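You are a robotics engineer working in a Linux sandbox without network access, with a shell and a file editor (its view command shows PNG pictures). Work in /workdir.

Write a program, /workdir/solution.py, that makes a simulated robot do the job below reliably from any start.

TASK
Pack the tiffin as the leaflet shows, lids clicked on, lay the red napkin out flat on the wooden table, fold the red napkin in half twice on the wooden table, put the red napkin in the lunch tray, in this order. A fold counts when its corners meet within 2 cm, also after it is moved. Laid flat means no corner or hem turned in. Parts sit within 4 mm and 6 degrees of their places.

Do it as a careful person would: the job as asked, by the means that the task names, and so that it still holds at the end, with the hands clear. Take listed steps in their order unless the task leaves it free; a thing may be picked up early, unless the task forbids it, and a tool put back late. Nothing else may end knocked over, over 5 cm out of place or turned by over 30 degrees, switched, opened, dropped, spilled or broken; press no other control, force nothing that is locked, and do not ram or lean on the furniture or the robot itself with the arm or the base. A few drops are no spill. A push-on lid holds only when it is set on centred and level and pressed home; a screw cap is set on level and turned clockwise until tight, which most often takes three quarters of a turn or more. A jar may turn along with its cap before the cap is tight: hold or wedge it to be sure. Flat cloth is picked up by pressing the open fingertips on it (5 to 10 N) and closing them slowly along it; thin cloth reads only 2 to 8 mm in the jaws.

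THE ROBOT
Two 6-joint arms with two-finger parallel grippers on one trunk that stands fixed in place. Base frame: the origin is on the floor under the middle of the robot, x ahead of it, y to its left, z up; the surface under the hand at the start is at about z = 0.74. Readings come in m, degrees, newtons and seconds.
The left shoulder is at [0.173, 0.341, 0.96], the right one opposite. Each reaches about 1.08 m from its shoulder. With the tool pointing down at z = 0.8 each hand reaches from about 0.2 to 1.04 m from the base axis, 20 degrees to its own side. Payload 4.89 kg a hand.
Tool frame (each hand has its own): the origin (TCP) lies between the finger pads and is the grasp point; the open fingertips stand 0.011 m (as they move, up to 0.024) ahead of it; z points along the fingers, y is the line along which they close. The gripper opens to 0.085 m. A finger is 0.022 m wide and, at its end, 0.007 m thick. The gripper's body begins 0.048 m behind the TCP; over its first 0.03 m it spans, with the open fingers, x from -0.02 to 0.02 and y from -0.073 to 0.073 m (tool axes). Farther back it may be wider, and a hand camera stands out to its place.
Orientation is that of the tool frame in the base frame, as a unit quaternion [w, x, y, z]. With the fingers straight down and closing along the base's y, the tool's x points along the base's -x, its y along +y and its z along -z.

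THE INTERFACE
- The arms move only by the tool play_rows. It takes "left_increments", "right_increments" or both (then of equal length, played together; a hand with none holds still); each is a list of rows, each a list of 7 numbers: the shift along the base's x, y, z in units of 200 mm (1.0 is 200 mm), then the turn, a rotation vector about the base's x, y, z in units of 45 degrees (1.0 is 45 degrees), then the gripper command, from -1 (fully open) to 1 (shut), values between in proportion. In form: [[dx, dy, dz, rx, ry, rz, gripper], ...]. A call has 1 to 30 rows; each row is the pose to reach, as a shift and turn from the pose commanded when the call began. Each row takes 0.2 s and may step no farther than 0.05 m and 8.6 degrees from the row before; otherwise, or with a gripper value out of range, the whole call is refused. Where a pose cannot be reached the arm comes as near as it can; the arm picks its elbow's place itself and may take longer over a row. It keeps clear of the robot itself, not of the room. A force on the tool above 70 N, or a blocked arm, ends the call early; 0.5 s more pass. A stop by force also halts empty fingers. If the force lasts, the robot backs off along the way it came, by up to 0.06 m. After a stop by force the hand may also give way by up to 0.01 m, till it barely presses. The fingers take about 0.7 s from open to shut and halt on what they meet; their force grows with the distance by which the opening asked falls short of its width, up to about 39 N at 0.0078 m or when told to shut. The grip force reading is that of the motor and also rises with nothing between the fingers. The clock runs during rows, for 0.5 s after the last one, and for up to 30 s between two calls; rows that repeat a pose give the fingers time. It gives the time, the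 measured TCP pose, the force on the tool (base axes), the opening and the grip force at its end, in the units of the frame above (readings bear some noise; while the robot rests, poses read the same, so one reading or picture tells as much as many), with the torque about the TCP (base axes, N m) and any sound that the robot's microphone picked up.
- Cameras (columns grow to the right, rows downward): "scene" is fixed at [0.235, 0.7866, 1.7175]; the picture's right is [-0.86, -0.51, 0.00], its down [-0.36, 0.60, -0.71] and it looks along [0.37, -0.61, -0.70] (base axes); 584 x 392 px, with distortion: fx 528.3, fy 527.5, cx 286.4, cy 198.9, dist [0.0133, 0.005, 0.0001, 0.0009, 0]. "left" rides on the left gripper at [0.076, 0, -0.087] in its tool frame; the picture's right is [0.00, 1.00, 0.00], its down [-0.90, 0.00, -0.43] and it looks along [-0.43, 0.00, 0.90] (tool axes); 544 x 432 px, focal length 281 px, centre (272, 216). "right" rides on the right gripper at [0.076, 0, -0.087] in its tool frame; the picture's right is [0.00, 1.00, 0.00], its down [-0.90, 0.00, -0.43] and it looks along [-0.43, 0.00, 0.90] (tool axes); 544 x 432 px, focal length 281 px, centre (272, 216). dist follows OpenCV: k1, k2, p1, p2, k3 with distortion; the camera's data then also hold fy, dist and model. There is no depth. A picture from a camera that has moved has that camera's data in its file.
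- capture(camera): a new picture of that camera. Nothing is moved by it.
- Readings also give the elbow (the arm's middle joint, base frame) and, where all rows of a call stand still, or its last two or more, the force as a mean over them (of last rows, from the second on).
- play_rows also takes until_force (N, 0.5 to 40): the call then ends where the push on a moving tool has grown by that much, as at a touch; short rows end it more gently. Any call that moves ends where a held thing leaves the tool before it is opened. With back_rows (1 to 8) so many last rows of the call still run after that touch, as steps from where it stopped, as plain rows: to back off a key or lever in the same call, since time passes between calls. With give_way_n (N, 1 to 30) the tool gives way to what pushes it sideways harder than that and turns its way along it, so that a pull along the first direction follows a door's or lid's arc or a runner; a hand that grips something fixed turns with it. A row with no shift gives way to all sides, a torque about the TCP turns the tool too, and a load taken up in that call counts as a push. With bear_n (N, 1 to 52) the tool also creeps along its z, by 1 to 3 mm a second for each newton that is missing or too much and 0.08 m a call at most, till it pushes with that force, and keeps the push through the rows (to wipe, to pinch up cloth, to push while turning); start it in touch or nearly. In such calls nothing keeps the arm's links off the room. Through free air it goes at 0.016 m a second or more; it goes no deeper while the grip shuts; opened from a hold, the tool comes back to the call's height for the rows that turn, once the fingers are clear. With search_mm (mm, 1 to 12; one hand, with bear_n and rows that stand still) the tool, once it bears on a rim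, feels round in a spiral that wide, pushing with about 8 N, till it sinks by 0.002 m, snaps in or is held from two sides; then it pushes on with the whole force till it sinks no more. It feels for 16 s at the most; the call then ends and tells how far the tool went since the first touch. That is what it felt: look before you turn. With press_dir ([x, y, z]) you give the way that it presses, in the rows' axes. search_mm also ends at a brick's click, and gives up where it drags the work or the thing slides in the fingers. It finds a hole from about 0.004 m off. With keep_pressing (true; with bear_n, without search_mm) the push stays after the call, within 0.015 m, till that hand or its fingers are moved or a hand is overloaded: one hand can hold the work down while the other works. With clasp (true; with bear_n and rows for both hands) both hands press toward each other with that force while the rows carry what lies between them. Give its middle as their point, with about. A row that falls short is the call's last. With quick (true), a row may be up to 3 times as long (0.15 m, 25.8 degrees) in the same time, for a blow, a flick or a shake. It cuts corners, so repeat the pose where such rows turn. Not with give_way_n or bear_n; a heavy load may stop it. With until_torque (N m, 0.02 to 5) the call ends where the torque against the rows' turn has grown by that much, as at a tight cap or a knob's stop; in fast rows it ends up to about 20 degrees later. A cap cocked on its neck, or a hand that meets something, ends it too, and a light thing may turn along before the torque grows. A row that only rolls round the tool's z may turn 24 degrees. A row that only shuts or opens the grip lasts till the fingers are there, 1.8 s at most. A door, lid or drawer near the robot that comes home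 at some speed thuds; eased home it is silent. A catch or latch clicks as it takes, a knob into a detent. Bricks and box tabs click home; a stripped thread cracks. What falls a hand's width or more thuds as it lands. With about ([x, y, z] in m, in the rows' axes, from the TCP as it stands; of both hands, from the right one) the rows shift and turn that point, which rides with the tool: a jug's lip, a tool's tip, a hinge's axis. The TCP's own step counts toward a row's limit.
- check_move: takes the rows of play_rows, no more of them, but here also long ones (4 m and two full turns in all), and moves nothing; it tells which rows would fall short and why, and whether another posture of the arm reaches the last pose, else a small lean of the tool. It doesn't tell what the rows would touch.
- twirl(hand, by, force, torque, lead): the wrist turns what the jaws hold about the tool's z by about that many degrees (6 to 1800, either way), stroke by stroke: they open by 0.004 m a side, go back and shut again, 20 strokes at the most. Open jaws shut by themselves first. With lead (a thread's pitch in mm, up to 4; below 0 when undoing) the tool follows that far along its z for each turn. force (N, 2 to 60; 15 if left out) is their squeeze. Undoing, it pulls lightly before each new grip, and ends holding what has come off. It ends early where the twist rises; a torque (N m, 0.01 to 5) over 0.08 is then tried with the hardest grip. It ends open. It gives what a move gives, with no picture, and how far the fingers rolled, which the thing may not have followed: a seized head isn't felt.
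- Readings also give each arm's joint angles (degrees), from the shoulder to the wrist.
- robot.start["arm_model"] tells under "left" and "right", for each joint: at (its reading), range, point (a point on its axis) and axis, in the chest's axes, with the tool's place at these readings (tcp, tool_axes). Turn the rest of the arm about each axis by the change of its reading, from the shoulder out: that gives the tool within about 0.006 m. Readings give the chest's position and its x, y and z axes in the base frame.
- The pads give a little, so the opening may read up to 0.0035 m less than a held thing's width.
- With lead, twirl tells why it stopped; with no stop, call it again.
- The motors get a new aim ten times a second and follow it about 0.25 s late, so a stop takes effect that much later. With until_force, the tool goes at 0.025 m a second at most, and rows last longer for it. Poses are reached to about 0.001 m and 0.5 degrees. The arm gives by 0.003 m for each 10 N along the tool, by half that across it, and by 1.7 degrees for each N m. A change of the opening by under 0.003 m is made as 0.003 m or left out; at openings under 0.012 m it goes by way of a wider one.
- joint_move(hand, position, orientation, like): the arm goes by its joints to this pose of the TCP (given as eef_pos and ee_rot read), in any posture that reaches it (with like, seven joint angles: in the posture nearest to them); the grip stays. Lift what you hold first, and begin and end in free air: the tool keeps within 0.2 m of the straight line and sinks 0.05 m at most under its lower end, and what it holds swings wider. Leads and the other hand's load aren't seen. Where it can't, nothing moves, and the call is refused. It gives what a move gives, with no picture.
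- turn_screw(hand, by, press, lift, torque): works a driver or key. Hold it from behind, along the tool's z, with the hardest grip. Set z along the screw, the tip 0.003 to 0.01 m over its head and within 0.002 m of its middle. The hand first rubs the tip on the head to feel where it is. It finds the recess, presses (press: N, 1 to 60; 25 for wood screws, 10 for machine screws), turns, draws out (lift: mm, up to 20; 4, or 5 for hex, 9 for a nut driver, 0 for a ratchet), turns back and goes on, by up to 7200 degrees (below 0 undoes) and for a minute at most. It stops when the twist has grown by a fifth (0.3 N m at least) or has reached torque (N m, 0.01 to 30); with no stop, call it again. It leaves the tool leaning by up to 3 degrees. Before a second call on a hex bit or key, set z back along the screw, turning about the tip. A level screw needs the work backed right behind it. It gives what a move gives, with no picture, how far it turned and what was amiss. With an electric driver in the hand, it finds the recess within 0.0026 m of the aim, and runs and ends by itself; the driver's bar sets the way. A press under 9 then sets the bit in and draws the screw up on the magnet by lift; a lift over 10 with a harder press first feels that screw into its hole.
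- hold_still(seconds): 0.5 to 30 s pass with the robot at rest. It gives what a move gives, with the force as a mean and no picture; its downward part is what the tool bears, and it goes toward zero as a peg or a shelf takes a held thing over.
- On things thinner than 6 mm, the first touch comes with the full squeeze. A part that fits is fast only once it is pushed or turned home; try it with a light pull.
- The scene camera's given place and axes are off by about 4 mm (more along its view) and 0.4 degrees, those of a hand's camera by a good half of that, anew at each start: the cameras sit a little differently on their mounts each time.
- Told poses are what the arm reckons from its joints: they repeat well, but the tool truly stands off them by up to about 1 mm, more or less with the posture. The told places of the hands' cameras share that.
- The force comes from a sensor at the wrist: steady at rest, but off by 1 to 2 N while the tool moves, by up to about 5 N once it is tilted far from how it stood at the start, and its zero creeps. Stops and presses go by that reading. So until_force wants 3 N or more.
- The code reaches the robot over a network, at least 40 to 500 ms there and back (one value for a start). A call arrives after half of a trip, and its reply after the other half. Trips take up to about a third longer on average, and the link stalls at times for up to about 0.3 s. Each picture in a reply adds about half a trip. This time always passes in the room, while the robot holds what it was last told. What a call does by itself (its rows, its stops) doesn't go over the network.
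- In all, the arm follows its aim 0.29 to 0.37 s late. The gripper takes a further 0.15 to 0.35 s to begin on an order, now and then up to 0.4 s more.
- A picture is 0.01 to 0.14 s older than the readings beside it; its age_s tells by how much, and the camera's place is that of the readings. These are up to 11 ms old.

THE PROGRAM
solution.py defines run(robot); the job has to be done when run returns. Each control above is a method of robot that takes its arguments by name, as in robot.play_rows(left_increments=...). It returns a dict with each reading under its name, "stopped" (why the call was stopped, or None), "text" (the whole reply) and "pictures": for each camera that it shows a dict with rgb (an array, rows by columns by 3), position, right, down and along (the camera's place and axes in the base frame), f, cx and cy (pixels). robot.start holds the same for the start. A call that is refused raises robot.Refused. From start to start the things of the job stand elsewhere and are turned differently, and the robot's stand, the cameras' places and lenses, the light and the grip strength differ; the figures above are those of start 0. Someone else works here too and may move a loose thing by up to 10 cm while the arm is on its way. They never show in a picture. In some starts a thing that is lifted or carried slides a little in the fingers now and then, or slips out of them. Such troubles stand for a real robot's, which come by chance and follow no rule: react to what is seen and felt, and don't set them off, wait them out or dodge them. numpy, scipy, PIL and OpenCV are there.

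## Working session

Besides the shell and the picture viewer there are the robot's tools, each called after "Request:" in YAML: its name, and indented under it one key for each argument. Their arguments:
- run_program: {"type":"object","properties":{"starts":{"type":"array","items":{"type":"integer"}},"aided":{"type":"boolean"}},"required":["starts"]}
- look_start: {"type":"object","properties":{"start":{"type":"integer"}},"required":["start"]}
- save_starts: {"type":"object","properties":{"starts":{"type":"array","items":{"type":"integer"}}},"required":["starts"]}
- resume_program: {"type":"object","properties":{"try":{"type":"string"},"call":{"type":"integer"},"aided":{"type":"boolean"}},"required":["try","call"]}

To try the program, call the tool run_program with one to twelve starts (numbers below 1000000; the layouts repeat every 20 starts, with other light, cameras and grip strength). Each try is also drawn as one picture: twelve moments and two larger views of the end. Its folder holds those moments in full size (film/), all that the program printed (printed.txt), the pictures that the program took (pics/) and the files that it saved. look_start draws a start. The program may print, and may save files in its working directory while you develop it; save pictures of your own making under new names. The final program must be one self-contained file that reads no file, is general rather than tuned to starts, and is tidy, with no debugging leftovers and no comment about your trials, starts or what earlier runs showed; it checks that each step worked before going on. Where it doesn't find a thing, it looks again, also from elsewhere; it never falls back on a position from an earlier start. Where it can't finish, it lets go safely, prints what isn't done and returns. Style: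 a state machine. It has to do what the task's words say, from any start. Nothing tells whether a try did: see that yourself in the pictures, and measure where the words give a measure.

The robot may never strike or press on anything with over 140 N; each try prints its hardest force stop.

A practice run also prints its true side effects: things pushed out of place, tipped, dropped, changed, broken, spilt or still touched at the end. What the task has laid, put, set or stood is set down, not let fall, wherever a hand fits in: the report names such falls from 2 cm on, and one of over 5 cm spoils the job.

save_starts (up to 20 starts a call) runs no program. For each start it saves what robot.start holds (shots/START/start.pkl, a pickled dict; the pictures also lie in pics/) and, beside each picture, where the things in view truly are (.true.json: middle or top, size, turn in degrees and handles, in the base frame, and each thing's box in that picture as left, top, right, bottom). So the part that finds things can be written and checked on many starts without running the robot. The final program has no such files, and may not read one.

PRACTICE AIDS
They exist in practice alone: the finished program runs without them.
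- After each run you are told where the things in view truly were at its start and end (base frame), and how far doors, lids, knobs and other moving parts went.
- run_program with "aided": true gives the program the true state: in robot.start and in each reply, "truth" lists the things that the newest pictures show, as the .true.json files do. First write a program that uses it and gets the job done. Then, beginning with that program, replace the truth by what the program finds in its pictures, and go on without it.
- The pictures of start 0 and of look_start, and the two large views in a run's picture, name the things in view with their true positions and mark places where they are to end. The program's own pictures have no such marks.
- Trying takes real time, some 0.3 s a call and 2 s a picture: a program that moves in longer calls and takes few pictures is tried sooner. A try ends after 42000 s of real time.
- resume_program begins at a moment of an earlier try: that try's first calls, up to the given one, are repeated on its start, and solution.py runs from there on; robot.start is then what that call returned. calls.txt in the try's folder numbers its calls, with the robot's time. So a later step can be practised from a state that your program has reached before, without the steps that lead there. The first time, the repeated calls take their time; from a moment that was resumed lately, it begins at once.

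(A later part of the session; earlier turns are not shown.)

```bash
cd /workdir && mkdir -p v && cat > /tmp/m.py <<'E'
import cv2, numpy as np, json, pickle
for k in range(0,20,6):
    ims=[cv2.imread(f'shots/{i}/pics/000_scene.png') for i in range(k,min(20,k+6))]
    for j,im in enumerate(ims): cv2.putText(im,str(k+j),(5,20),0,0.7,(0,0,255),2)
    print([im.shape for im in ims])
    ims=[cv2.resize(im,(584,392)) for im in ims]
    while len(ims)<6: ims.append(np.zeros_like(ims[0]))
    cv2.imwrite(f'v/m{k}.png',np.vstack([np.hstack(ims[0:2]),np.hstack(ims[2:4]),np.hstack(ims[4:6])]))
for i in range(20):
    t=json.load(open(f'shots/{i}/pics/000_scene.true.json'))
    s=pickle.load(open(f'shots/{i}/start.pkl','rb'))
    print('==',i, s['left_eef_pos'], s['right_eef_pos'], s['chest position'], s['pictures']['scene']['position'])
    for th in t['things']:
        th.pop('box',None); th.pop('own_corners',None)
        print('   ',list(th.values()))
print(s.keys()); print(s['arm_model']); print(s['text'])
E
python3 /tmp/m.py
```

```text
[(392, 584, 3), (392, 584, 3), (392, 584, 3), (392, 584, 3), (392, 584, 3), (392, 584, 3)]
[(392, 584, 3), (392, 584, 3), (392, 584, 3), (392, 584, 3), (392, 584, 3), (392, 584, 3)]
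[(392, 584, 3), (392, 584, 3), (392, 584, 3), (392, 584, 3), (392, 584, 3), (392, 584, 3)]
[(392, 584, 3), (392, 584, 3)]
== 0 [0.3741, 0.6341, 1.0371] [0.5093, -0.2339, 1.065] [0.0, 0.0, 0.96] [0.235  0.7866 1.7175]
    ['bottom tiffin tin', [0.676, 0.269, 0.771], [0.104, 0.104, 0.046], -90.0, 0, [0.748, 0.794]]
    ['mini mayo tub', [0.575, 0.343, 0.762], [0.044, 0.044, 0.028], 104.0, 0, [0.748, 0.776]]
    ['cooling ring', [0.681, 0.401, 0.758], [0.094, 0.094, 0.021], -90.0, 0, [0.748, 0.769]]
    ['cutlet tin', [0.814, 0.269, 0.773], [0.104, 0.104, 0.05], -90.0, 0, [0.748, 0.798]]
    ['white tub lid', [0.556, 0.26, 0.755], [0.052, 0.052, 0.014], -48.0, 0, [0.748, 0.761]]
    ['tiffin lid', [0.814, 0.399, 0.765], [0.104, 0.104, 0.034], -90.0, 0, [0.748, 0.782]]
    ['red napkin', [0.734, 0.007, 0.754], [[0.573, 0.087, 0.742], [0.569, -0.078, 0.741], [0.894, -0.089, 0.744], [0.901, 0.091, 0.741]], 0.791, 0.4]
    ['wooden table', [0.892, 0.005, 0.74], [0.94, 0.773], -90.0]
    ['lunch tray', [0.665, -0.324, 0.744], [0.237, 0.262], -89.0]
    ['lunch tray', [0.665, -0.324, 0.749], [0.245, 0.27, 0.018], -89.0, 0, [0.74, 0.758]]
== 1 [0.6483, 0.1987, 1.032] [0.6414, -0.3608, 1.0631] [0.0, 0.0001, 0.9597] [-0.1028  1.0842  1.1831]
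    ['bottom tiffin tin', [0.576, 0.119, 0.771], [0.104, 0.104, 0.046], -90.0, 0, [0.748, 0.794]]
    ['mini mayo tub', [0.446, 0.218, 0.762], [0.044, 0.044, 0.028], -34.0, 0, [0.748, 0.776]]
    ['cooling ring', [0.581, 0.251, 0.758], [0.094, 0.094, 0.021], -90.0, 0, [0.748, 0.769]]
    ['cutlet tin', [0.714, 0.119, 0.773], [0.104, 0.104, 0.05], -90.0, 0, [0.748, 0.798]]
    ['white tub lid', [0.471, 0.113, 0.755], [0.052, 0.052, 0.014], 20.0, 0, [0.748, 0.761]]
    ['tiffin lid', [0.714, 0.249, 0.765], [0.104, 0.104, 0.034], -90.0, 0, [0.748, 0.782]]
    ['red napkin', [0.634, -0.143, 0.754], [[0.473, -0.063, 0.742], [0.469, -0.228, 0.741], [0.794, -0.238, 0.744], [0.801, -0.059, 0.741]], 0.791, 0.4]
    ['wooden table', [0.793, -0.145, 0.74], [0.94, 0.773], -90.0]
    ['lunch tray', [0.591, -0.473, 0.744], [0.237, 0.262], -90.0]
    ['tiffin board', [0.606, 0.183, 0.744], [0.245, 0.33, 0.008], -90.0, 0, [0.74, 0.748]]
    ['lunch tray', [0.591, -0.473, 0.749], [0.245, 0.27, 0.018], -90.0, 0, [0.74, 0.758]]
    ['tiffin leaflet', [0.981, -0.025, 0.873], [0.42, 0.193, 0.265], -90.0, 0, [0.74, 1.005]]
== 2 [0.5296, 0.183, 1.0891] [0.5636, -0.3204, 1.0943] [-0.0001, 0.0, 0.9598] [ 0.0339 -0.8031  1.4964]
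    ['bottom tiffin tin', [0.626, 0.169, 0.771], [0.104, 0.104, 0.046], -90.0, 0, [0.748, 0.794]]
    ['mini mayo tub', [0.539, 0.349, 0.762], [0.044, 0.044, 0.028], -172.0, 0, [0.748, 0.776]]
    ['cooling ring', [0.631, 0.301, 0.758], [0.094, 0.094, 0.021], -90.0, 0, [0.748, 0.769]]
    ['cutlet tin', [0.764, 0.169, 0.773], [0.104, 0.104, 0.05], -90.0, 0, [0.748, 0.798]]
    ['white tub lid', [0.492, 0.264, 0.755], [0.052, 0.052, 0.014], -20.0, 0, [0.748, 0.762]]
    ['tiffin lid', [0.764, 0.299, 0.765], [0.104, 0.104, 0.034], -90.0, 0, [0.748, 0.782]]
    ['red napkin', [0.684, -0.093, 0.754], [[0.523, -0.013, 0.742], [0.519, -0.178, 0.741], [0.844, -0.188, 0.744], [0.851, -0.009, 0.741]], 0.791, 0.4]
    ['lunch tray', [0.641, -0.423, 0.744], [0.237, 0.262], -90.0]
    ['tiffin board', [0.656, 0.233, 0.744], [0.245, 0.33, 0.008], -90.0, 0, [0.74, 0.748]]
    ['lunch tray', [0.641, -0.423, 0.749], [0.245, 0.27, 0.018], -90.0, 0, [0.74, 0.758]]
== 3 [0.6495, 0.204, 1.0224] [0.6707, -0.411, 1.0403] [-0.0001, 0.0001, 0.96] [ 0.2115 -0.6274  1.8198]
    ['bottom tiffin tin', [0.576, 0.169, 0.771], [0.104, 0.104, 0.046], -90.0, 0, [0.748, 0.794]]
    ['mini mayo tub', [0.46, 0.103, 0.76], [0.044, 0.044, 0.028], 32.0, 21, [0.736, 0.784]]
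    ['cooling ring', [0.581, 0.301, 0.758], [0.094, 0.094, 0.021], -90.0, 0, [0.748, 0.769]]
    ['cutlet tin', [0.714, 0.169, 0.773], [0.104, 0.104, 0.05], -90.0, 0, [0.748, 0.798]]
    ['white tub lid', [0.443, 0.223, 0.755], [0.052, 0.052, 0.014], 40.0, 0, [0.748, 0.762]]
    ['tiffin lid', [0.714, 0.299, 0.765], [0.104, 0.104, 0.034], -90.0, 0, [0.748, 0.782]]
    ['red napkin', [0.634, -0.093, 0.754], [[0.473, -0.013, 0.742], [0.469, -0.178, 0.741], [0.794, -0.189, 0.744], [0.801, -0.009, 0.741]], 0.791, 0.4]
    ['wooden table', [0.792, -0.095, 0.74], [0.94, 0.773], -90.0]
    ['lunch tray', [0.591, -0.423, 0.744], [0.237, 0.262], -90.0]
    ['tiffin board', [0.606, 0.233, 0.744], [0.245, 0.33, 0.008], -90.0, 0, [0.74, 0.748]]
    ['lunch tray', [0.591, -0.423, 0.749], [0.245, 0.27, 0.018], -90.0, 0, [0.74, 0.758]]
    ['tiffin leaflet', [0.981, 0.025, 0.873], [0.42, 0.193, 0.265], -90.0, 0, [0.74, 1.005]]
== 4 [0.5993, 0.1428, 1.0145] [0.4893, -0.2734, 1.1013] [0.0001, 0.0, 0.9601] [0.0981 1.0475 2.2486]
    ['bottom tiffin tin', [0.724, 0.168, 0.771], [0.104, 0.104, 0.046], -91.0, 0, [0.748, 0.794]]
    ['mini mayo tub', [0.609, 0.326, 0.762], [0.044, 0.044, 0.028], 130.0, 0, [0.748, 0.776]]
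    ['cooling ring', [0.732, 0.3, 0.758], [0.094, 0.094, 0.021], -91.0, 0, [0.748, 0.769]]
    ['cutlet tin', [0.862, 0.166, 0.773], [0.104, 0.104, 0.05], -91.0, 0, [0.748, 0.798]]
    ['white tub lid', [0.597, 0.097, 0.751], [0.052, 0.052, 0.014], -172.0, 10, [0.738, 0.764]]
    ['tiffin lid', [0.864, 0.296, 0.765], [0.104, 0.104, 0.034], -91.0, 0, [0.748, 0.782]]
    ['red napkin', [0.784, -0.093, 0.754], [[0.623, -0.013, 0.742], [0.619, -0.178, 0.741], [0.944, -0.189, 0.744], [0.951, -0.009, 0.741]], 0.791, 0.4]
    ['wooden table', [0.942, -0.095, 0.74], [0.94, 0.773], -90.0]
    ['lunch tray', [0.741, -0.423, 0.744], [0.237, 0.262], -90.0]
    ['tiffin board', [0.755, 0.232, 0.744], [0.245, 0.33, 0.008], -91.0, 0, [0.74, 0.748]]
== 5 [0.5524, 0.3435, 1.017] [0.6372, -0.2828, 1.0591] [0.0001, -0.0, 0.96] [0.5448 0.9326 1.5339]
    ['bottom tiffin tin', [0.726, 0.277, 0.771], [0.104, 0.104, 0.046], -90.0, 0, [0.748, 0.794]]
    ['mini mayo tub', [0.581, 0.424, 0.759], [0.044, 0.044, 0.028], 161.0, 18, [0.738, 0.781]]
    ['cooling ring', [0.731, 0.409, 0.758], [0.094, 0.094, 0.021], -90.0, 0, [0.748, 0.769]]
    ['cutlet tin', [0.864, 0.277, 0.773], [0.104, 0.104, 0.05], -90.0, 0, [0.748, 0.798]]
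    ['white tub lid', [0.592, 0.307, 0.755], [0.052, 0.052, 0.014], -14.0, 0, [0.748, 0.761]]
    ['tiffin lid', [0.864, 0.407, 0.765], [0.104, 0.104, 0.034], -90.0, 0, [0.748, 0.782]]
    ['red napkin', [0.784, 0.007, 0.754], [[0.623, 0.087, 0.742], [0.619, -0.078, 0.741], [0.944, -0.089, 0.744], [0.951, 0.091, 0.741]], 0.791, 0.4]
    ['wooden table', [0.942, 0.005, 0.74], [0.94, 0.773], -90.0]
    ['lunch tray', [0.741, -0.323, 0.744], [0.237, 0.262], -90.0]
    ['lunch tray', [0.741, -0.323, 0.749], [0.245, 0.27, 0.018], -90.0, 0, [0.74, 0.758]]
    ['tiffin board', [0.756, 0.341, 0.744], [0.245, 0.33, 0.008], -90.0, 0, [0.74, 0.748]]
== 6 [0.67, 0.2369, 1.0202] [0.5457, -0.2745, 0.9964] [0.0, 0.0002, 0.9599] [0.0393 1.2286 2.1323]
    ['bottom tiffin tin', [0.626, 0.219, 0.771], [0.104, 0.104, 0.046], -90.0, 0, [0.748, 0.794]]
    ['mini mayo tub', [0.507, 0.302, 0.762], [0.044, 0.044, 0.028], -4.0, 0, [0.748, 0.776]]
    ['cooling ring', [0.631, 0.351, 0.758], [0.094, 0.094, 0.021], -90.0, 0, [0.748, 0.769]]
    ['cutlet tin', [0.764, 0.219, 0.773], [0.104, 0.104, 0.05], -90.0, 0, [0.748, 0.798]]
    ['white tub lid', [0.507, 0.149, 0.752], [0.052, 0.052, 0.014], -59.0, 12, [0.738, 0.766]]
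    ['tiffin lid', [0.764, 0.349, 0.765], [0.104, 0.104, 0.034], -90.0, 0, [0.748, 0.782]]
    ['red napkin', [0.684, -0.043, 0.754], [[0.523, 0.037, 0.742], [0.519, -0.128, 0.741], [0.844, -0.139, 0.744], [0.851, 0.041, 0.741]], 0.791, 0.4]
    ['wooden table', [0.842, -0.045, 0.74], [0.94, 0.773], -90.0]
    ['lunch tray', [0.641, -0.373, 0.744], [0.237, 0.262], -90.0]
    ['tiffin board', [0.656, 0.283, 0.744], [0.245, 0.33, 0.008], -90.0, 0, [0.74, 0.748]]
    ['lunch tray', [0.641, -0.373, 0.749], [0.245, 0.27, 0.018], -90.0, 0, [0.74, 0.758]]
    ['tiffin leaflet', [1.031, 0.075, 0.873], [0.42, 0.193, 0.265], -90.0, 0, [0.74, 1.005]]
== 7 [0.6025, 0.1407, 0.9999] [0.7057, -0.3684, 1.0153] [0.0, 0.0001, 0.96] [ 0.1422 -0.7282  2.12  ]
    ['bottom tiffin tin', [0.623, 0.177, 0.771], [0.104, 0.104, 0.046], -90.0, 0, [0.748, 0.794]]
    ['mini mayo tub', [0.519, 0.22, 0.762], [0.044, 0.044, 0.028], -166.0, 0, [0.748, 0.776]]
    ['cooling ring', [0.628, 0.309, 0.758], [0.094, 0.094, 0.021], -90.0, 0, [0.748, 0.769]]
    ['cutlet tin', [0.761, 0.177, 0.773], [0.104, 0.104, 0.05], -90.0, 0, [0.748, 0.798]]
    ['white tub lid', [0.524, 0.099, 0.751], [0.052, 0.052, 0.014], 71.0, 11, [0.739, 0.764]]
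    ['tiffin lid', [0.761, 0.307, 0.765], [0.104, 0.104, 0.034], -90.0, 0, [0.748, 0.782]]
    ['red napkin', [0.684, -0.093, 0.754], [[0.523, -0.013, 0.742], [0.519, -0.178, 0.741], [0.844, -0.188, 0.744], [0.851, -0.009, 0.741]], 0.791, 0.4]
    ['wooden table', [0.843, -0.095, 0.74], [0.94, 0.773], -90.0]
    ['lunch tray', [0.619, -0.427, 0.744], [0.237, 0.262], -92.0]
    ['tiffin board', [0.653, 0.241, 0.744], [0.245, 0.33, 0.008], -90.0, 0, [0.74, 0.748]]
    ['lunch tray', [0.619, -0.427, 0.749], [0.245, 0.27, 0.018], -92.0, 0, [0.74, 0.758]]
== 8 [0.5944, 0.2477, 1.076] [0.6058, -0.3094, 1.0549] [-0.0001, -0.0001, 0.9599] [-0.0284  0.9711  1.6242]
    ['bottom tiffin tin', [0.626, 0.169, 0.771], [0.104, 0.104, 0.046], -90.0, 0, [0.748, 0.794]]
    ['mini mayo tub', [0.48, 0.306, 0.759], [0.044, 0.044, 0.028], 49.0, 17, [0.737, 0.782]]
    ['cooling ring', [0.631, 0.301, 0.758], [0.094, 0.094, 0.021], -90.0, 0, [0.748, 0.769]]
    ['cutlet tin', [0.764, 0.169, 0.773], [0.104, 0.104, 0.05], -90.0, 0, [0.748, 0.798]]
    ['white tub lid', [0.511, 0.09, 0.751], [0.052, 0.052, 0.014], 173.0, 10, [0.739, 0.763]]
    ['tiffin lid', [0.764, 0.299, 0.765], [0.104, 0.104, 0.034], -90.0, 0, [0.748, 0.782]]
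    ['red napkin', [0.684, -0.093, 0.754], [[0.523, -0.013, 0.742], [0.519, -0.178, 0.741], [0.844, -0.188, 0.744], [0.851, -0.009, 0.741]], 0.791, 0.4]
    ['wooden table', [0.843, -0.095, 0.74], [0.94, 0.773], -90.0]
    ['lunch tray', [0.641, -0.423, 0.744], [0.237, 0.262], -90.0]
    ['lunch tray', [0.641, -0.423, 0.749], [0.245, 0.27, 0.018], -90.0, 0, [0.74, 0.758]]
    ['tiffin board', [0.656, 0.233, 0.744], [0.245, 0.33, 0.008], -90.0, 0, [0.74, 0.748]]
== 9 [0.6264, 0.3608, 1.0218] [0.5361, -0.1631, 1.0733] [0.0, -0.0001, 0.9599] [ 0.2096 -0.9516  1.2852]
    ['bottom tiffin tin', [0.526, 0.319, 0.771], [0.104, 0.104, 0.046], -90.0, 0, [0.748, 0.794]]
    ['mini mayo tub', [0.425, 0.401, 0.762], [0.044, 0.044, 0.028], -75.0, 0, [0.748, 0.776]]
    ['cooling ring', [0.531, 0.451, 0.758], [0.094, 0.094, 0.021], -90.0, 0, [0.748, 0.769]]
    ['cutlet tin', [0.664, 0.319, 0.773], [0.104, 0.104, 0.05], -90.0, 0, [0.748, 0.798]]
    ['white tub lid', [0.389, 0.257, 0.751], [0.052, 0.052, 0.014], -57.0, 10, [0.739, 0.764]]
    ['tiffin lid', [0.664, 0.449, 0.765], [0.104, 0.104, 0.034], -90.0, 0, [0.748, 0.782]]
    ['red napkin', [0.584, 0.057, 0.754], [[0.423, 0.137, 0.742], [0.419, -0.028, 0.741], [0.744, -0.039, 0.744], [0.751, 0.141, 0.741]], 0.791, 0.4]
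    ['wooden table', [0.742, 0.055, 0.74], [0.94, 0.773], -90.0]
    ['lunch tray', [0.541, -0.273, 0.744], [0.237, 0.262], -90.0]
    ['tiffin board', [0.556, 0.383, 0.744], [0.245, 0.33, 0.008], -90.0, 0, [0.74, 0.748]]
    ['lunch tray', [0.541, -0.273, 0.749], [0.245, 0.27, 0.018], -90.0, 0, [0.74, 0.758]]
    ['tiffin leaflet', [0.931, 0.175, 0.873], [0.42, 0.193, 0.265], -90.0, 0, [0.74, 1.005]]
== 10 [0.5479, 0.2857, 1.0025] [0.5346, -0.1693, 1.0932] [-0.0, -0.0002, 0.96] [ 0.1327 -0.7321  1.4743]
    ['bottom tiffin tin', [0.607, 0.177, 0.768], [0.104, 0.104, 0.046], 86.0, 6, [0.739, 0.796]]
    ['mini mayo tub', [0.529, 0.447, 0.76], [0.044, 0.044, 0.028], 50.0, 19, [0.736, 0.783]]
    ['cooling ring', [0.679, 0.405, 0.758], [0.094, 0.094, 0.021], -89.0, 0, [0.748, 0.769]]
    ['cutlet tin', [0.813, 0.274, 0.773], [0.104, 0.104, 0.05], -89.0, 0, [0.748, 0.798]]
    ['white tub lid', [0.575, 0.286, 0.755], [0.052, 0.052, 0.014], -89.0, 0, [0.748, 0.761]]
    ['tiffin lid', [0.812, 0.404, 0.765], [0.104, 0.104, 0.034], -89.0, 0, [0.748, 0.782]]
    ['red napkin', [0.734, 0.007, 0.754], [[0.573, 0.087, 0.742], [0.569, -0.078, 0.741], [0.894, -0.089, 0.744], [0.901, 0.091, 0.741]], 0.791, 0.4]
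    ['wooden table', [0.892, 0.005, 0.74], [0.94, 0.773], -90.0]
    ['lunch tray', [0.691, -0.323, 0.744], [0.237, 0.262], -90.0]
    ['tiffin board', [0.705, 0.337, 0.744], [0.245, 0.33, 0.008], -89.0, 0, [0.74, 0.748]]
    ['lunch tray', [0.691, -0.323, 0.749], [0.245, 0.27, 0.018], -90.0, 0, [0.74, 0.758]]
== 11 [0.6484, 0.2189, 1.0357] [0.707, -0.3263, 1.0384] [-0.0, -0.0, 0.9598] [ 0.093  -0.6985  2.1321]
    ['bottom tiffin tin', [0.577, 0.217, 0.771], [0.104, 0.104, 0.046], -87.0, 0, [0.748, 0.794]]
    ['mini mayo tub', [0.472, 0.372, 0.762], [0.044, 0.044, 0.028], -89.0, 0, [0.748, 0.776]]
    ['cooling ring', [0.575, 0.349, 0.758], [0.094, 0.094, 0.021], -87.0, 0, [0.748, 0.769]]
    ['cutlet tin', [0.715, 0.224, 0.773], [0.104, 0.104, 0.05], -87.0, 0, [0.748, 0.798]]
    ['white tub lid', [0.438, 0.252, 0.754], [0.052, 0.052, 0.014], 176.0, 18, [0.739, 0.77]]
    ['tiffin lid', [0.708, 0.354, 0.765], [0.104, 0.104, 0.034], -87.0, 0, [0.748, 0.782]]
    ['red napkin', [0.634, -0.043, 0.754], [[0.473, 0.037, 0.742], [0.469, -0.128, 0.741], [0.794, -0.138, 0.744], [0.801, 0.041, 0.741]], 0.791, 0.4]
    ['wooden table', [0.793, -0.045, 0.74], [0.94, 0.773], -90.0]
    ['lunch tray', [0.591, -0.373, 0.744], [0.237, 0.262], -90.0]
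    ['tiffin board', [0.604, 0.282, 0.744], [0.245, 0.33, 0.008], -87.0, 0, [0.74, 0.748]]
    ['lunch tray', [0.591, -0.373, 0.749], [0.245, 0.27, 0.018], -90.0, 0, [0.74, 0.758]]
    ['tiffin leaflet', [0.981, 0.075, 0.873], [0.42, 0.193, 0.265], -90.0, 0, [0.74, 1.005]]
== 12 [0.5886, 0.386, 1.0421] [0.5921, -0.1242, 1.0005] [0.0001, 0.0002, 0.9601] [0.3796 0.972  1.4817]
    ['bottom tiffin tin', [0.626, 0.319, 0.771], [0.104, 0.104, 0.046], -90.0, 0, [0.748, 0.794]]
    ['mini mayo tub', [0.482, 0.408, 0.76], [0.044, 0.044, 0.028], -43.0, 19, [0.736, 0.783]]
    ['cooling ring', [0.631, 0.451, 0.758], [0.094, 0.094, 0.021], -90.0, 0, [0.748, 0.769]]
    ['cutlet tin', [0.764, 0.319, 0.773], [0.104, 0.104, 0.05], -90.0, 0, [0.748, 0.798]]
    ['white tub lid', [0.526, 0.333, 0.755], [0.052, 0.052, 0.014], -90.0, 0, [0.748, 0.761]]
    ['tiffin lid', [0.764, 0.449, 0.765], [0.104, 0.104, 0.034], -90.0, 0, [0.748, 0.782]]
    ['red napkin', [0.684, 0.057, 0.754], [[0.523, 0.137, 0.742], [0.519, -0.028, 0.741], [0.844, -0.039, 0.744], [0.851, 0.141, 0.741]], 0.791, 0.4]
    ['wooden table', [0.842, 0.055, 0.74], [0.94, 0.773], -90.0]
    ['lunch tray', [0.641, -0.273, 0.744], [0.237, 0.262], -90.0]
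    ['lunch tray', [0.641, -0.273, 0.749], [0.245, 0.27, 0.018], -90.0, 0, [0.74, 0.758]]
    ['tiffin board', [0.656, 0.383, 0.744], [0.245, 0.33, 0.008], -90.0, 0, [0.74, 0.748]]
== 13 [0.6468, 0.2094, 1.0791] [0.6155, -0.3226, 1.0471] [-0.0003, -0.0001, 0.96] [0.2513 1.1058 1.759 ]
    ['bottom tiffin tin', [0.576, 0.219, 0.771], [0.104, 0.104, 0.046], -90.0, 0, [0.748, 0.794]]
    ['mini mayo tub', [0.432, 0.317, 0.76], [0.044, 0.044, 0.028], -93.0, 19, [0.739, 0.781]]
    ['cooling ring', [0.581, 0.351, 0.758], [0.094, 0.094, 0.021], -90.0, 0, [0.748, 0.769]]
    ['cutlet tin', [0.714, 0.219, 0.773], [0.104, 0.104, 0.05], -90.0, 0, [0.748, 0.798]]
    ['white tub lid', [0.464, 0.175, 0.755], [0.052, 0.052, 0.014], -19.0, 0, [0.748, 0.761]]
    ['tiffin lid', [0.714, 0.349, 0.765], [0.104, 0.104, 0.034], -90.0, 0, [0.748, 0.782]]
    ['red napkin', [0.634, -0.043, 0.754], [[0.473, 0.037, 0.742], [0.469, -0.128, 0.741], [0.794, -0.138, 0.744], [0.801, 0.041, 0.741]], 0.791, 0.4]
    ['wooden table', [0.793, -0.045, 0.74], [0.94, 0.773], -90.0]
    ['lunch tray', [0.577, -0.373, 0.744], [0.237, 0.262], -90.0]
    ['lunch tray', [0.577, -0.373, 0.749], [0.245, 0.27, 0.018], -90.0, 0, [0.74, 0.758]]
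    ['tiffin board', [0.606, 0.283, 0.744], [0.245, 0.33, 0.008], -90.0, 0, [0.74, 0.748]]
    ['tiffin leaflet', [0.981, 0.075, 0.873], [0.42, 0.193, 0.265], -90.0, 0, [0.74, 1.005]]
== 14 [0.5487, 0.278, 1.0845] [0.526, -0.1929, 1.0975] [0.0, 0.0001, 0.9601] [-0.0524  0.974   2.3001]
    ['bottom tiffin tin', [0.676, 0.269, 0.771], [0.104, 0.104, 0.046], -90.0, 0, [0.748, 0.794]]
    ['mini mayo tub', [0.549, 0.452, 0.762], [0.044, 0.044, 0.028], -115.0, 0, [0.748, 0.776]]
    ['cooling ring', [0.681, 0.401, 0.758], [0.094, 0.094, 0.021], -90.0, 0, [0.748, 0.769]]
    ['cutlet tin', [0.814, 0.269, 0.773], [0.104, 0.104, 0.05], -90.0, 0, [0.748, 0.798]]
    ['white tub lid', [0.582, 0.325, 0.755], [0.052, 0.052, 0.014], 83.0, 0, [0.748, 0.761]]
    ['tiffin lid', [0.814, 0.399, 0.765], [0.104, 0.104, 0.034], -90.0, 0, [0.748, 0.782]]
    ['red napkin', [0.734, 0.007, 0.754], [[0.573, 0.087, 0.742], [0.569, -0.078, 0.741], [0.894, -0.089, 0.744], [0.901, 0.091, 0.741]], 0.791, 0.4]
    ['wooden table', [0.892, 0.005, 0.74], [0.94, 0.773], -90.0]
    ['lunch tray', [0.691, -0.323, 0.744], [0.237, 0.262], -90.0]
    ['tiffin board', [0.706, 0.333, 0.744], [0.245, 0.33, 0.008], -90.0, 0, [0.74, 0.748]]
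    ['lunch tray', [0.691, -0.323, 0.749], [0.245, 0.27, 0.018], -90.0, 0, [0.74, 0.758]]
== 15 [0.5394, 0.1533, 1.1006] [0.645, -0.3197, 1.0587] [0.0002, 0.0, 0.96] [0.1878 0.823  1.3612]
    ['bottom tiffin tin', [0.576, 0.169, 0.771], [0.104, 0.104, 0.046], -90.0, 0, [0.748, 0.794]]
    ['mini mayo tub', [0.438, 0.098, 0.759], [0.044, 0.044, 0.028], -68.0, 16, [0.737, 0.781]]
    ['cooling ring', [0.581, 0.301, 0.758], [0.094, 0.094, 0.021], -90.0, 0, [0.748, 0.769]]
    ['cutlet tin', [0.714, 0.169, 0.773], [0.104, 0.104, 0.05], -90.0, 0, [0.748, 0.798]]
    ['white tub lid', [0.478, 0.334, 0.755], [0.052, 0.052, 0.014], 176.0, 0, [0.748, 0.761]]
    ['tiffin lid', [0.714, 0.299, 0.765], [0.104, 0.104, 0.034], -90.0, 0, [0.748, 0.782]]
    ['red napkin', [0.634, -0.093, 0.754], [[0.473, -0.013, 0.742], [0.469, -0.178, 0.741], [0.794, -0.188, 0.744], [0.801, -0.009, 0.741]], 0.791, 0.4]
    ['wooden table', [0.793, -0.095, 0.74], [0.94, 0.773], -90.0]
    ['lunch tray', [0.591, -0.423, 0.744], [0.237, 0.262], -90.0]
    ['lunch tray', [0.591, -0.423, 0.749], [0.245, 0.27, 0.018], -90.0, 0, [0.74, 0.758]]
    ['tiffin board', [0.606, 0.233, 0.744], [0.245, 0.33, 0.008], -90.0, 0, [0.74, 0.748]]
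== 16 [0.5399, 0.1516, 1.0881] [0.6104, -0.349, 1.0153] [-0.0001, -0.0001, 0.9599] [0.2148 0.8665 1.897 ]
    ['bottom tiffin tin', [0.599, 0.126, 0.771], [0.104, 0.104, 0.046], -49.0, 0, [0.748, 0.794]]
    ['mini mayo tub', [0.543, 0.335, 0.762], [0.044, 0.044, 0.028], -146.0, 0, [0.748, 0.776]]
    ['cooling ring', [0.681, 0.301, 0.758], [0.094, 0.094, 0.021], -90.0, 0, [0.748, 0.769]]
    ['cutlet tin', [0.814, 0.169, 0.773], [0.104, 0.104, 0.05], -90.0, 0, [0.748, 0.798]]
    ['white tub lid', [0.556, 0.25, 0.755], [0.052, 0.052, 0.014], 65.0, 0, [0.748, 0.761]]
    ['tiffin lid', [0.814, 0.299, 0.765], [0.104, 0.104, 0.034], -90.0, 0, [0.748, 0.782]]
    ['red napkin', [0.734, -0.093, 0.754], [[0.573, -0.013, 0.742], [0.569, -0.178, 0.741], [0.894, -0.188, 0.744], [0.901, -0.009, 0.741]], 0.791, 0.4]
    ['wooden table', [0.893, -0.095, 0.74], [0.94, 0.773], -90.0]
    ['lunch tray', [0.691, -0.423, 0.744], [0.237, 0.262], -90.0]
    ['lunch tray', [0.691, -0.423, 0.749], [0.245, 0.27, 0.018], -90.0, 0, [0.74, 0.758]]
    ['tiffin board', [0.706, 0.233, 0.744], [0.245, 0.33, 0.008], -90.0, 0, [0.74, 0.748]]
== 17 [0.5097, 0.2332, 1.1009] [0.5361, -0.1639, 1.0035] [0.0002, -0.0, 0.96] [0.4197 0.7657 1.6891]
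    ['bottom tiffin tin', [0.676, 0.269, 0.771], [0.104, 0.104, 0.046], -90.0, 0, [0.748, 0.794]]
    ['mini mayo tub', [0.56, 0.361, 0.762], [0.044, 0.044, 0.028], -123.0, 0, [0.748, 0.776]]
    ['cooling ring', [0.681, 0.401, 0.758], [0.094, 0.094, 0.021], -90.0, 0, [0.748, 0.769]]
    ['cutlet tin', [0.814, 0.269, 0.773], [0.104, 0.104, 0.05], -90.0, 0, [0.748, 0.798]]
    ['white tub lid', [0.566, 0.259, 0.755], [0.052, 0.052, 0.014], -45.0, 0, [0.748, 0.761]]
    ['tiffin lid', [0.814, 0.399, 0.765], [0.104, 0.104, 0.034], -90.0, 0, [0.748, 0.782]]
    ['red napkin', [0.734, 0.007, 0.754], [[0.573, 0.087, 0.742], [0.569, -0.078, 0.741], [0.894, -0.089, 0.744], [0.901, 0.091, 0.741]], 0.791, 0.4]
    ['wooden table', [0.892, 0.005, 0.74], [0.94, 0.773], -90.0]
    ['lunch tray', [0.691, -0.323, 0.749], [0.245, 0.27, 0.018], -90.0, 0, [0.74, 0.758]]
    ['tiffin board', [0.706, 0.333, 0.744], [0.245, 0.33, 0.008], -90.0, 0, [0.74, 0.748]]
== 18 [0.5384, 0.1534, 0.9932] [0.5587, -0.2525, 1.0732] [-0.0002, 0.0001, 0.9601] [0.4542 0.8201 1.6251]
    ['bottom tiffin tin', [0.625, 0.214, 0.771], [0.104, 0.104, 0.046], -91.0, 0, [0.748, 0.794]]
    ['mini mayo tub', [0.501, 0.302, 0.762], [0.044, 0.044, 0.028], 57.0, 0, [0.748, 0.776]]
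    ['cooling ring', [0.632, 0.346, 0.758], [0.094, 0.094, 0.021], -91.0, 0, [0.748, 0.769]]
    ['cutlet tin', [0.763, 0.212, 0.773], [0.104, 0.104, 0.05], -91.0, 0, [0.748, 0.798]]
    ['white tub lid', [0.488, 0.162, 0.752], [0.052, 0.052, 0.014], -99.0, 11, [0.738, 0.765]]
    ['tiffin lid', [0.765, 0.342, 0.765], [0.104, 0.104, 0.034], -91.0, 0, [0.748, 0.782]]
    ['red napkin', [0.684, -0.043, 0.754], [[0.523, 0.037, 0.742], [0.519, -0.128, 0.741], [0.844, -0.139, 0.744], [0.851, 0.041, 0.741]], 0.791, 0.4]
    ['wooden table', [0.842, -0.045, 0.74], [0.94, 0.773], -90.0]
    ['lunch tray', [0.641, -0.373, 0.744], [0.237, 0.262], -90.0]
    ['tiffin board', [0.656, 0.277, 0.744], [0.245, 0.33, 0.008], -91.0, 0, [0.74, 0.748]]
    ['lunch tray', [0.641, -0.373, 0.749], [0.245, 0.27, 0.018], -90.0, 0, [0.74, 0.758]]
== 19 [0.5598, 0.2273, 1.0233] [0.5515, -0.3144, 1.0952] [0.0002, 0.0, 0.9598] [ 0.367  -0.0022  2.0203]
    ['bottom tiffin tin', [0.576, 0.169, 0.771], [0.104, 0.104, 0.046], -90.0, 0, [0.748, 0.794]]
    ['mini mayo tub', [0.449, 0.321, 0.762], [0.044, 0.044, 0.028], 167.0, 0, [0.748, 0.776]]
    ['cooling ring', [0.581, 0.301, 0.758], [0.094, 0.094, 0.021], -90.0, 0, [0.748, 0.769]]
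    ['cutlet tin', [0.714, 0.169, 0.773], [0.104, 0.104, 0.05], -90.0, 0, [0.748, 0.798]]
    ['white tub lid', [0.444, 0.11, 0.752], [0.052, 0.052, 0.014], -18.0, 11, [0.738, 0.765]]
    ['tiffin lid', [0.714, 0.299, 0.765], [0.104, 0.104, 0.034], -90.0, 0, [0.748, 0.782]]
    ['red napkin', [0.634, -0.093, 0.754], [[0.473, -0.013, 0.742], [0.469, -0.178, 0.741], [0.794, -0.188, 0.744], [0.801, -0.009, 0.741]], 0.791, 0.4]
    ['wooden table', [0.793, -0.095, 0.74], [0.94, 0.773], -90.0]
    ['lunch tray', [0.591, -0.423, 0.744], [0.237, 0.262], -90.0]
    ['tiffin board', [0.606, 0.233, 0.744], [0.245, 0.33, 0.008], -90.0, 0, [0.74, 0.748]]
    ['lunch tray', [0.591, -0.423, 0.749], [0.245, 0.27, 0.018], -90.0, 0, [0.74, 0.758]]
dict_keys(['stopped', 'text', 'time_s', 'left_eef_pos', 'left_ee_rot', 'left_contact_force', 'left_wrist_torque', 'left_finger_gap', 'left_finger_force', 'left_joint angles', 'left_elbow', 'right_eef_pos', 'right_ee_rot', 'right_contact_force', 'right_wrist_torque', 'right_finger_gap', 'right_finger_force', 'right_joint angles', 'right_elbow', 'chest position', 'chest axes', 'pictures', 'arm_model'])
{'left': {'at': [6.62, 6.02, 0.0, 101.4, 107.48, 90.02, 6.62], 'range': [[-170.0, 170.0], [-95.0, 112.0], [0.0, 0.0], [2.0, 164.0], [-66.0, 273.0], [-170.0, 170.0], [-175.0, 175.0]], 'point': [[0.06, 0.42, 0.0], [0.0441, 0.2829, 0.0], [0.0441, 0.2829, 0.0], [0.1035, 0.4079, 0.4227], [0.475, 0.3648, 0.3053], [0.4604, 0.2386, 0.3053], [0.5598, 0.2271, 0.2054]], 'axis': [[0.0, 0.0, -1.0], [0.1153, 0.9933, 0.0], [0.0, 0.0, 0.0], [0.1153, 0.9933, 0.0], [-0.1153, -0.9933, 0.0], [0.9933, -0.1153, 0.0011], [-0.0011, -0.0003, 1.0]], 'slides': [False, False, False, False, False, False, False], 'tcp': [0.56, 0.2272, 0.0634], 'tool_axes': [[-1.0, -0.0001, -0.0011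], [-0.0001, 1.0, 0.0003], [0.0011, 0.0003, -1.0]]}, 'right': {'at': [-3.36, -0.65, 0.0, 97.65, 97.0, 90.01, -3.48], 'range': [[-170.0, 170.0], [-95.0, 112.0], [0.0, 0.0], [2.0, 164.0], [-66.0, 273.0], [-170.0, 170.0], [-175.0, 175.0]], 'point': [[0.06, -0.42, 0.0], [0.0681, -0.2822, 0.0], [0.0681, -0.2822, 0.0], [0.0556, -0.4127, 0.425], [0.444, -0.4355, 0.3772], [0.4515, -0.3087, 0.3772], [0.5513, -0.3146, 0.2772]], 'axis': [[0.0, 0.0, 1.0], [0.0586, 0.9983, 0.0], [0.0, 0.0, 0.0], [0.0586, 0.9983, 0.0], [-0.0586, -0.9983, 0.0], [-0.9983, 0.0586, 0.0001], [-0.0001, -0.0001, -1.0]], 'slides': [False, False, False, False, False, False, False], 'tcp': [0.5513, -0.3146, 0.1351], 'tool_axes': [[-1.0, -0.0021, 0.0001], [-0.0021, 1.0, -0.0001], [-0.0001, -0.0001, -1.0]]}}
time_s: 0.0
left_eef_pos: [0.5598, 0.2273, 1.0233]
left_ee_rot: [0.001, 0.0, 1.0, 0.0]
left_contact_force: [0.0, 0.0, 0.0]
left_wrist_torque: [0.0, 0.0, 0.0]
left_finger_gap: 0.0851
left_finger_force: 0.1
left_joint angles: [6.6, 6.0, 0.0, 101.4, 107.5, 90.0, 6.6]
left_elbow: [0.1031, 0.4082, 1.3832]
right_eef_pos: [0.5515, -0.3144, 1.0952]
right_ee_rot: [0.0, -0.001, 1.0, 0.0]
right_contact_force: [0.0, 0.0, 0.0]
right_wrist_torque: [0.0, 0.0, 0.0]
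right_finger_gap: 0.0851
right_finger_force: 0.0
right_joint angles: [-3.4, -0.6, 0.0, 97.7, 97.0, 90.0, -3.5]
right_elbow: [0.056, -0.4129, 1.3848]
chest position: [0.0002, 0.0, 0.9598]
chest axes: [[1.0, 0.0004, 0.0], [-0.0004, 1.0, 0.0], [0.0, 0.0, 1.0]]
```

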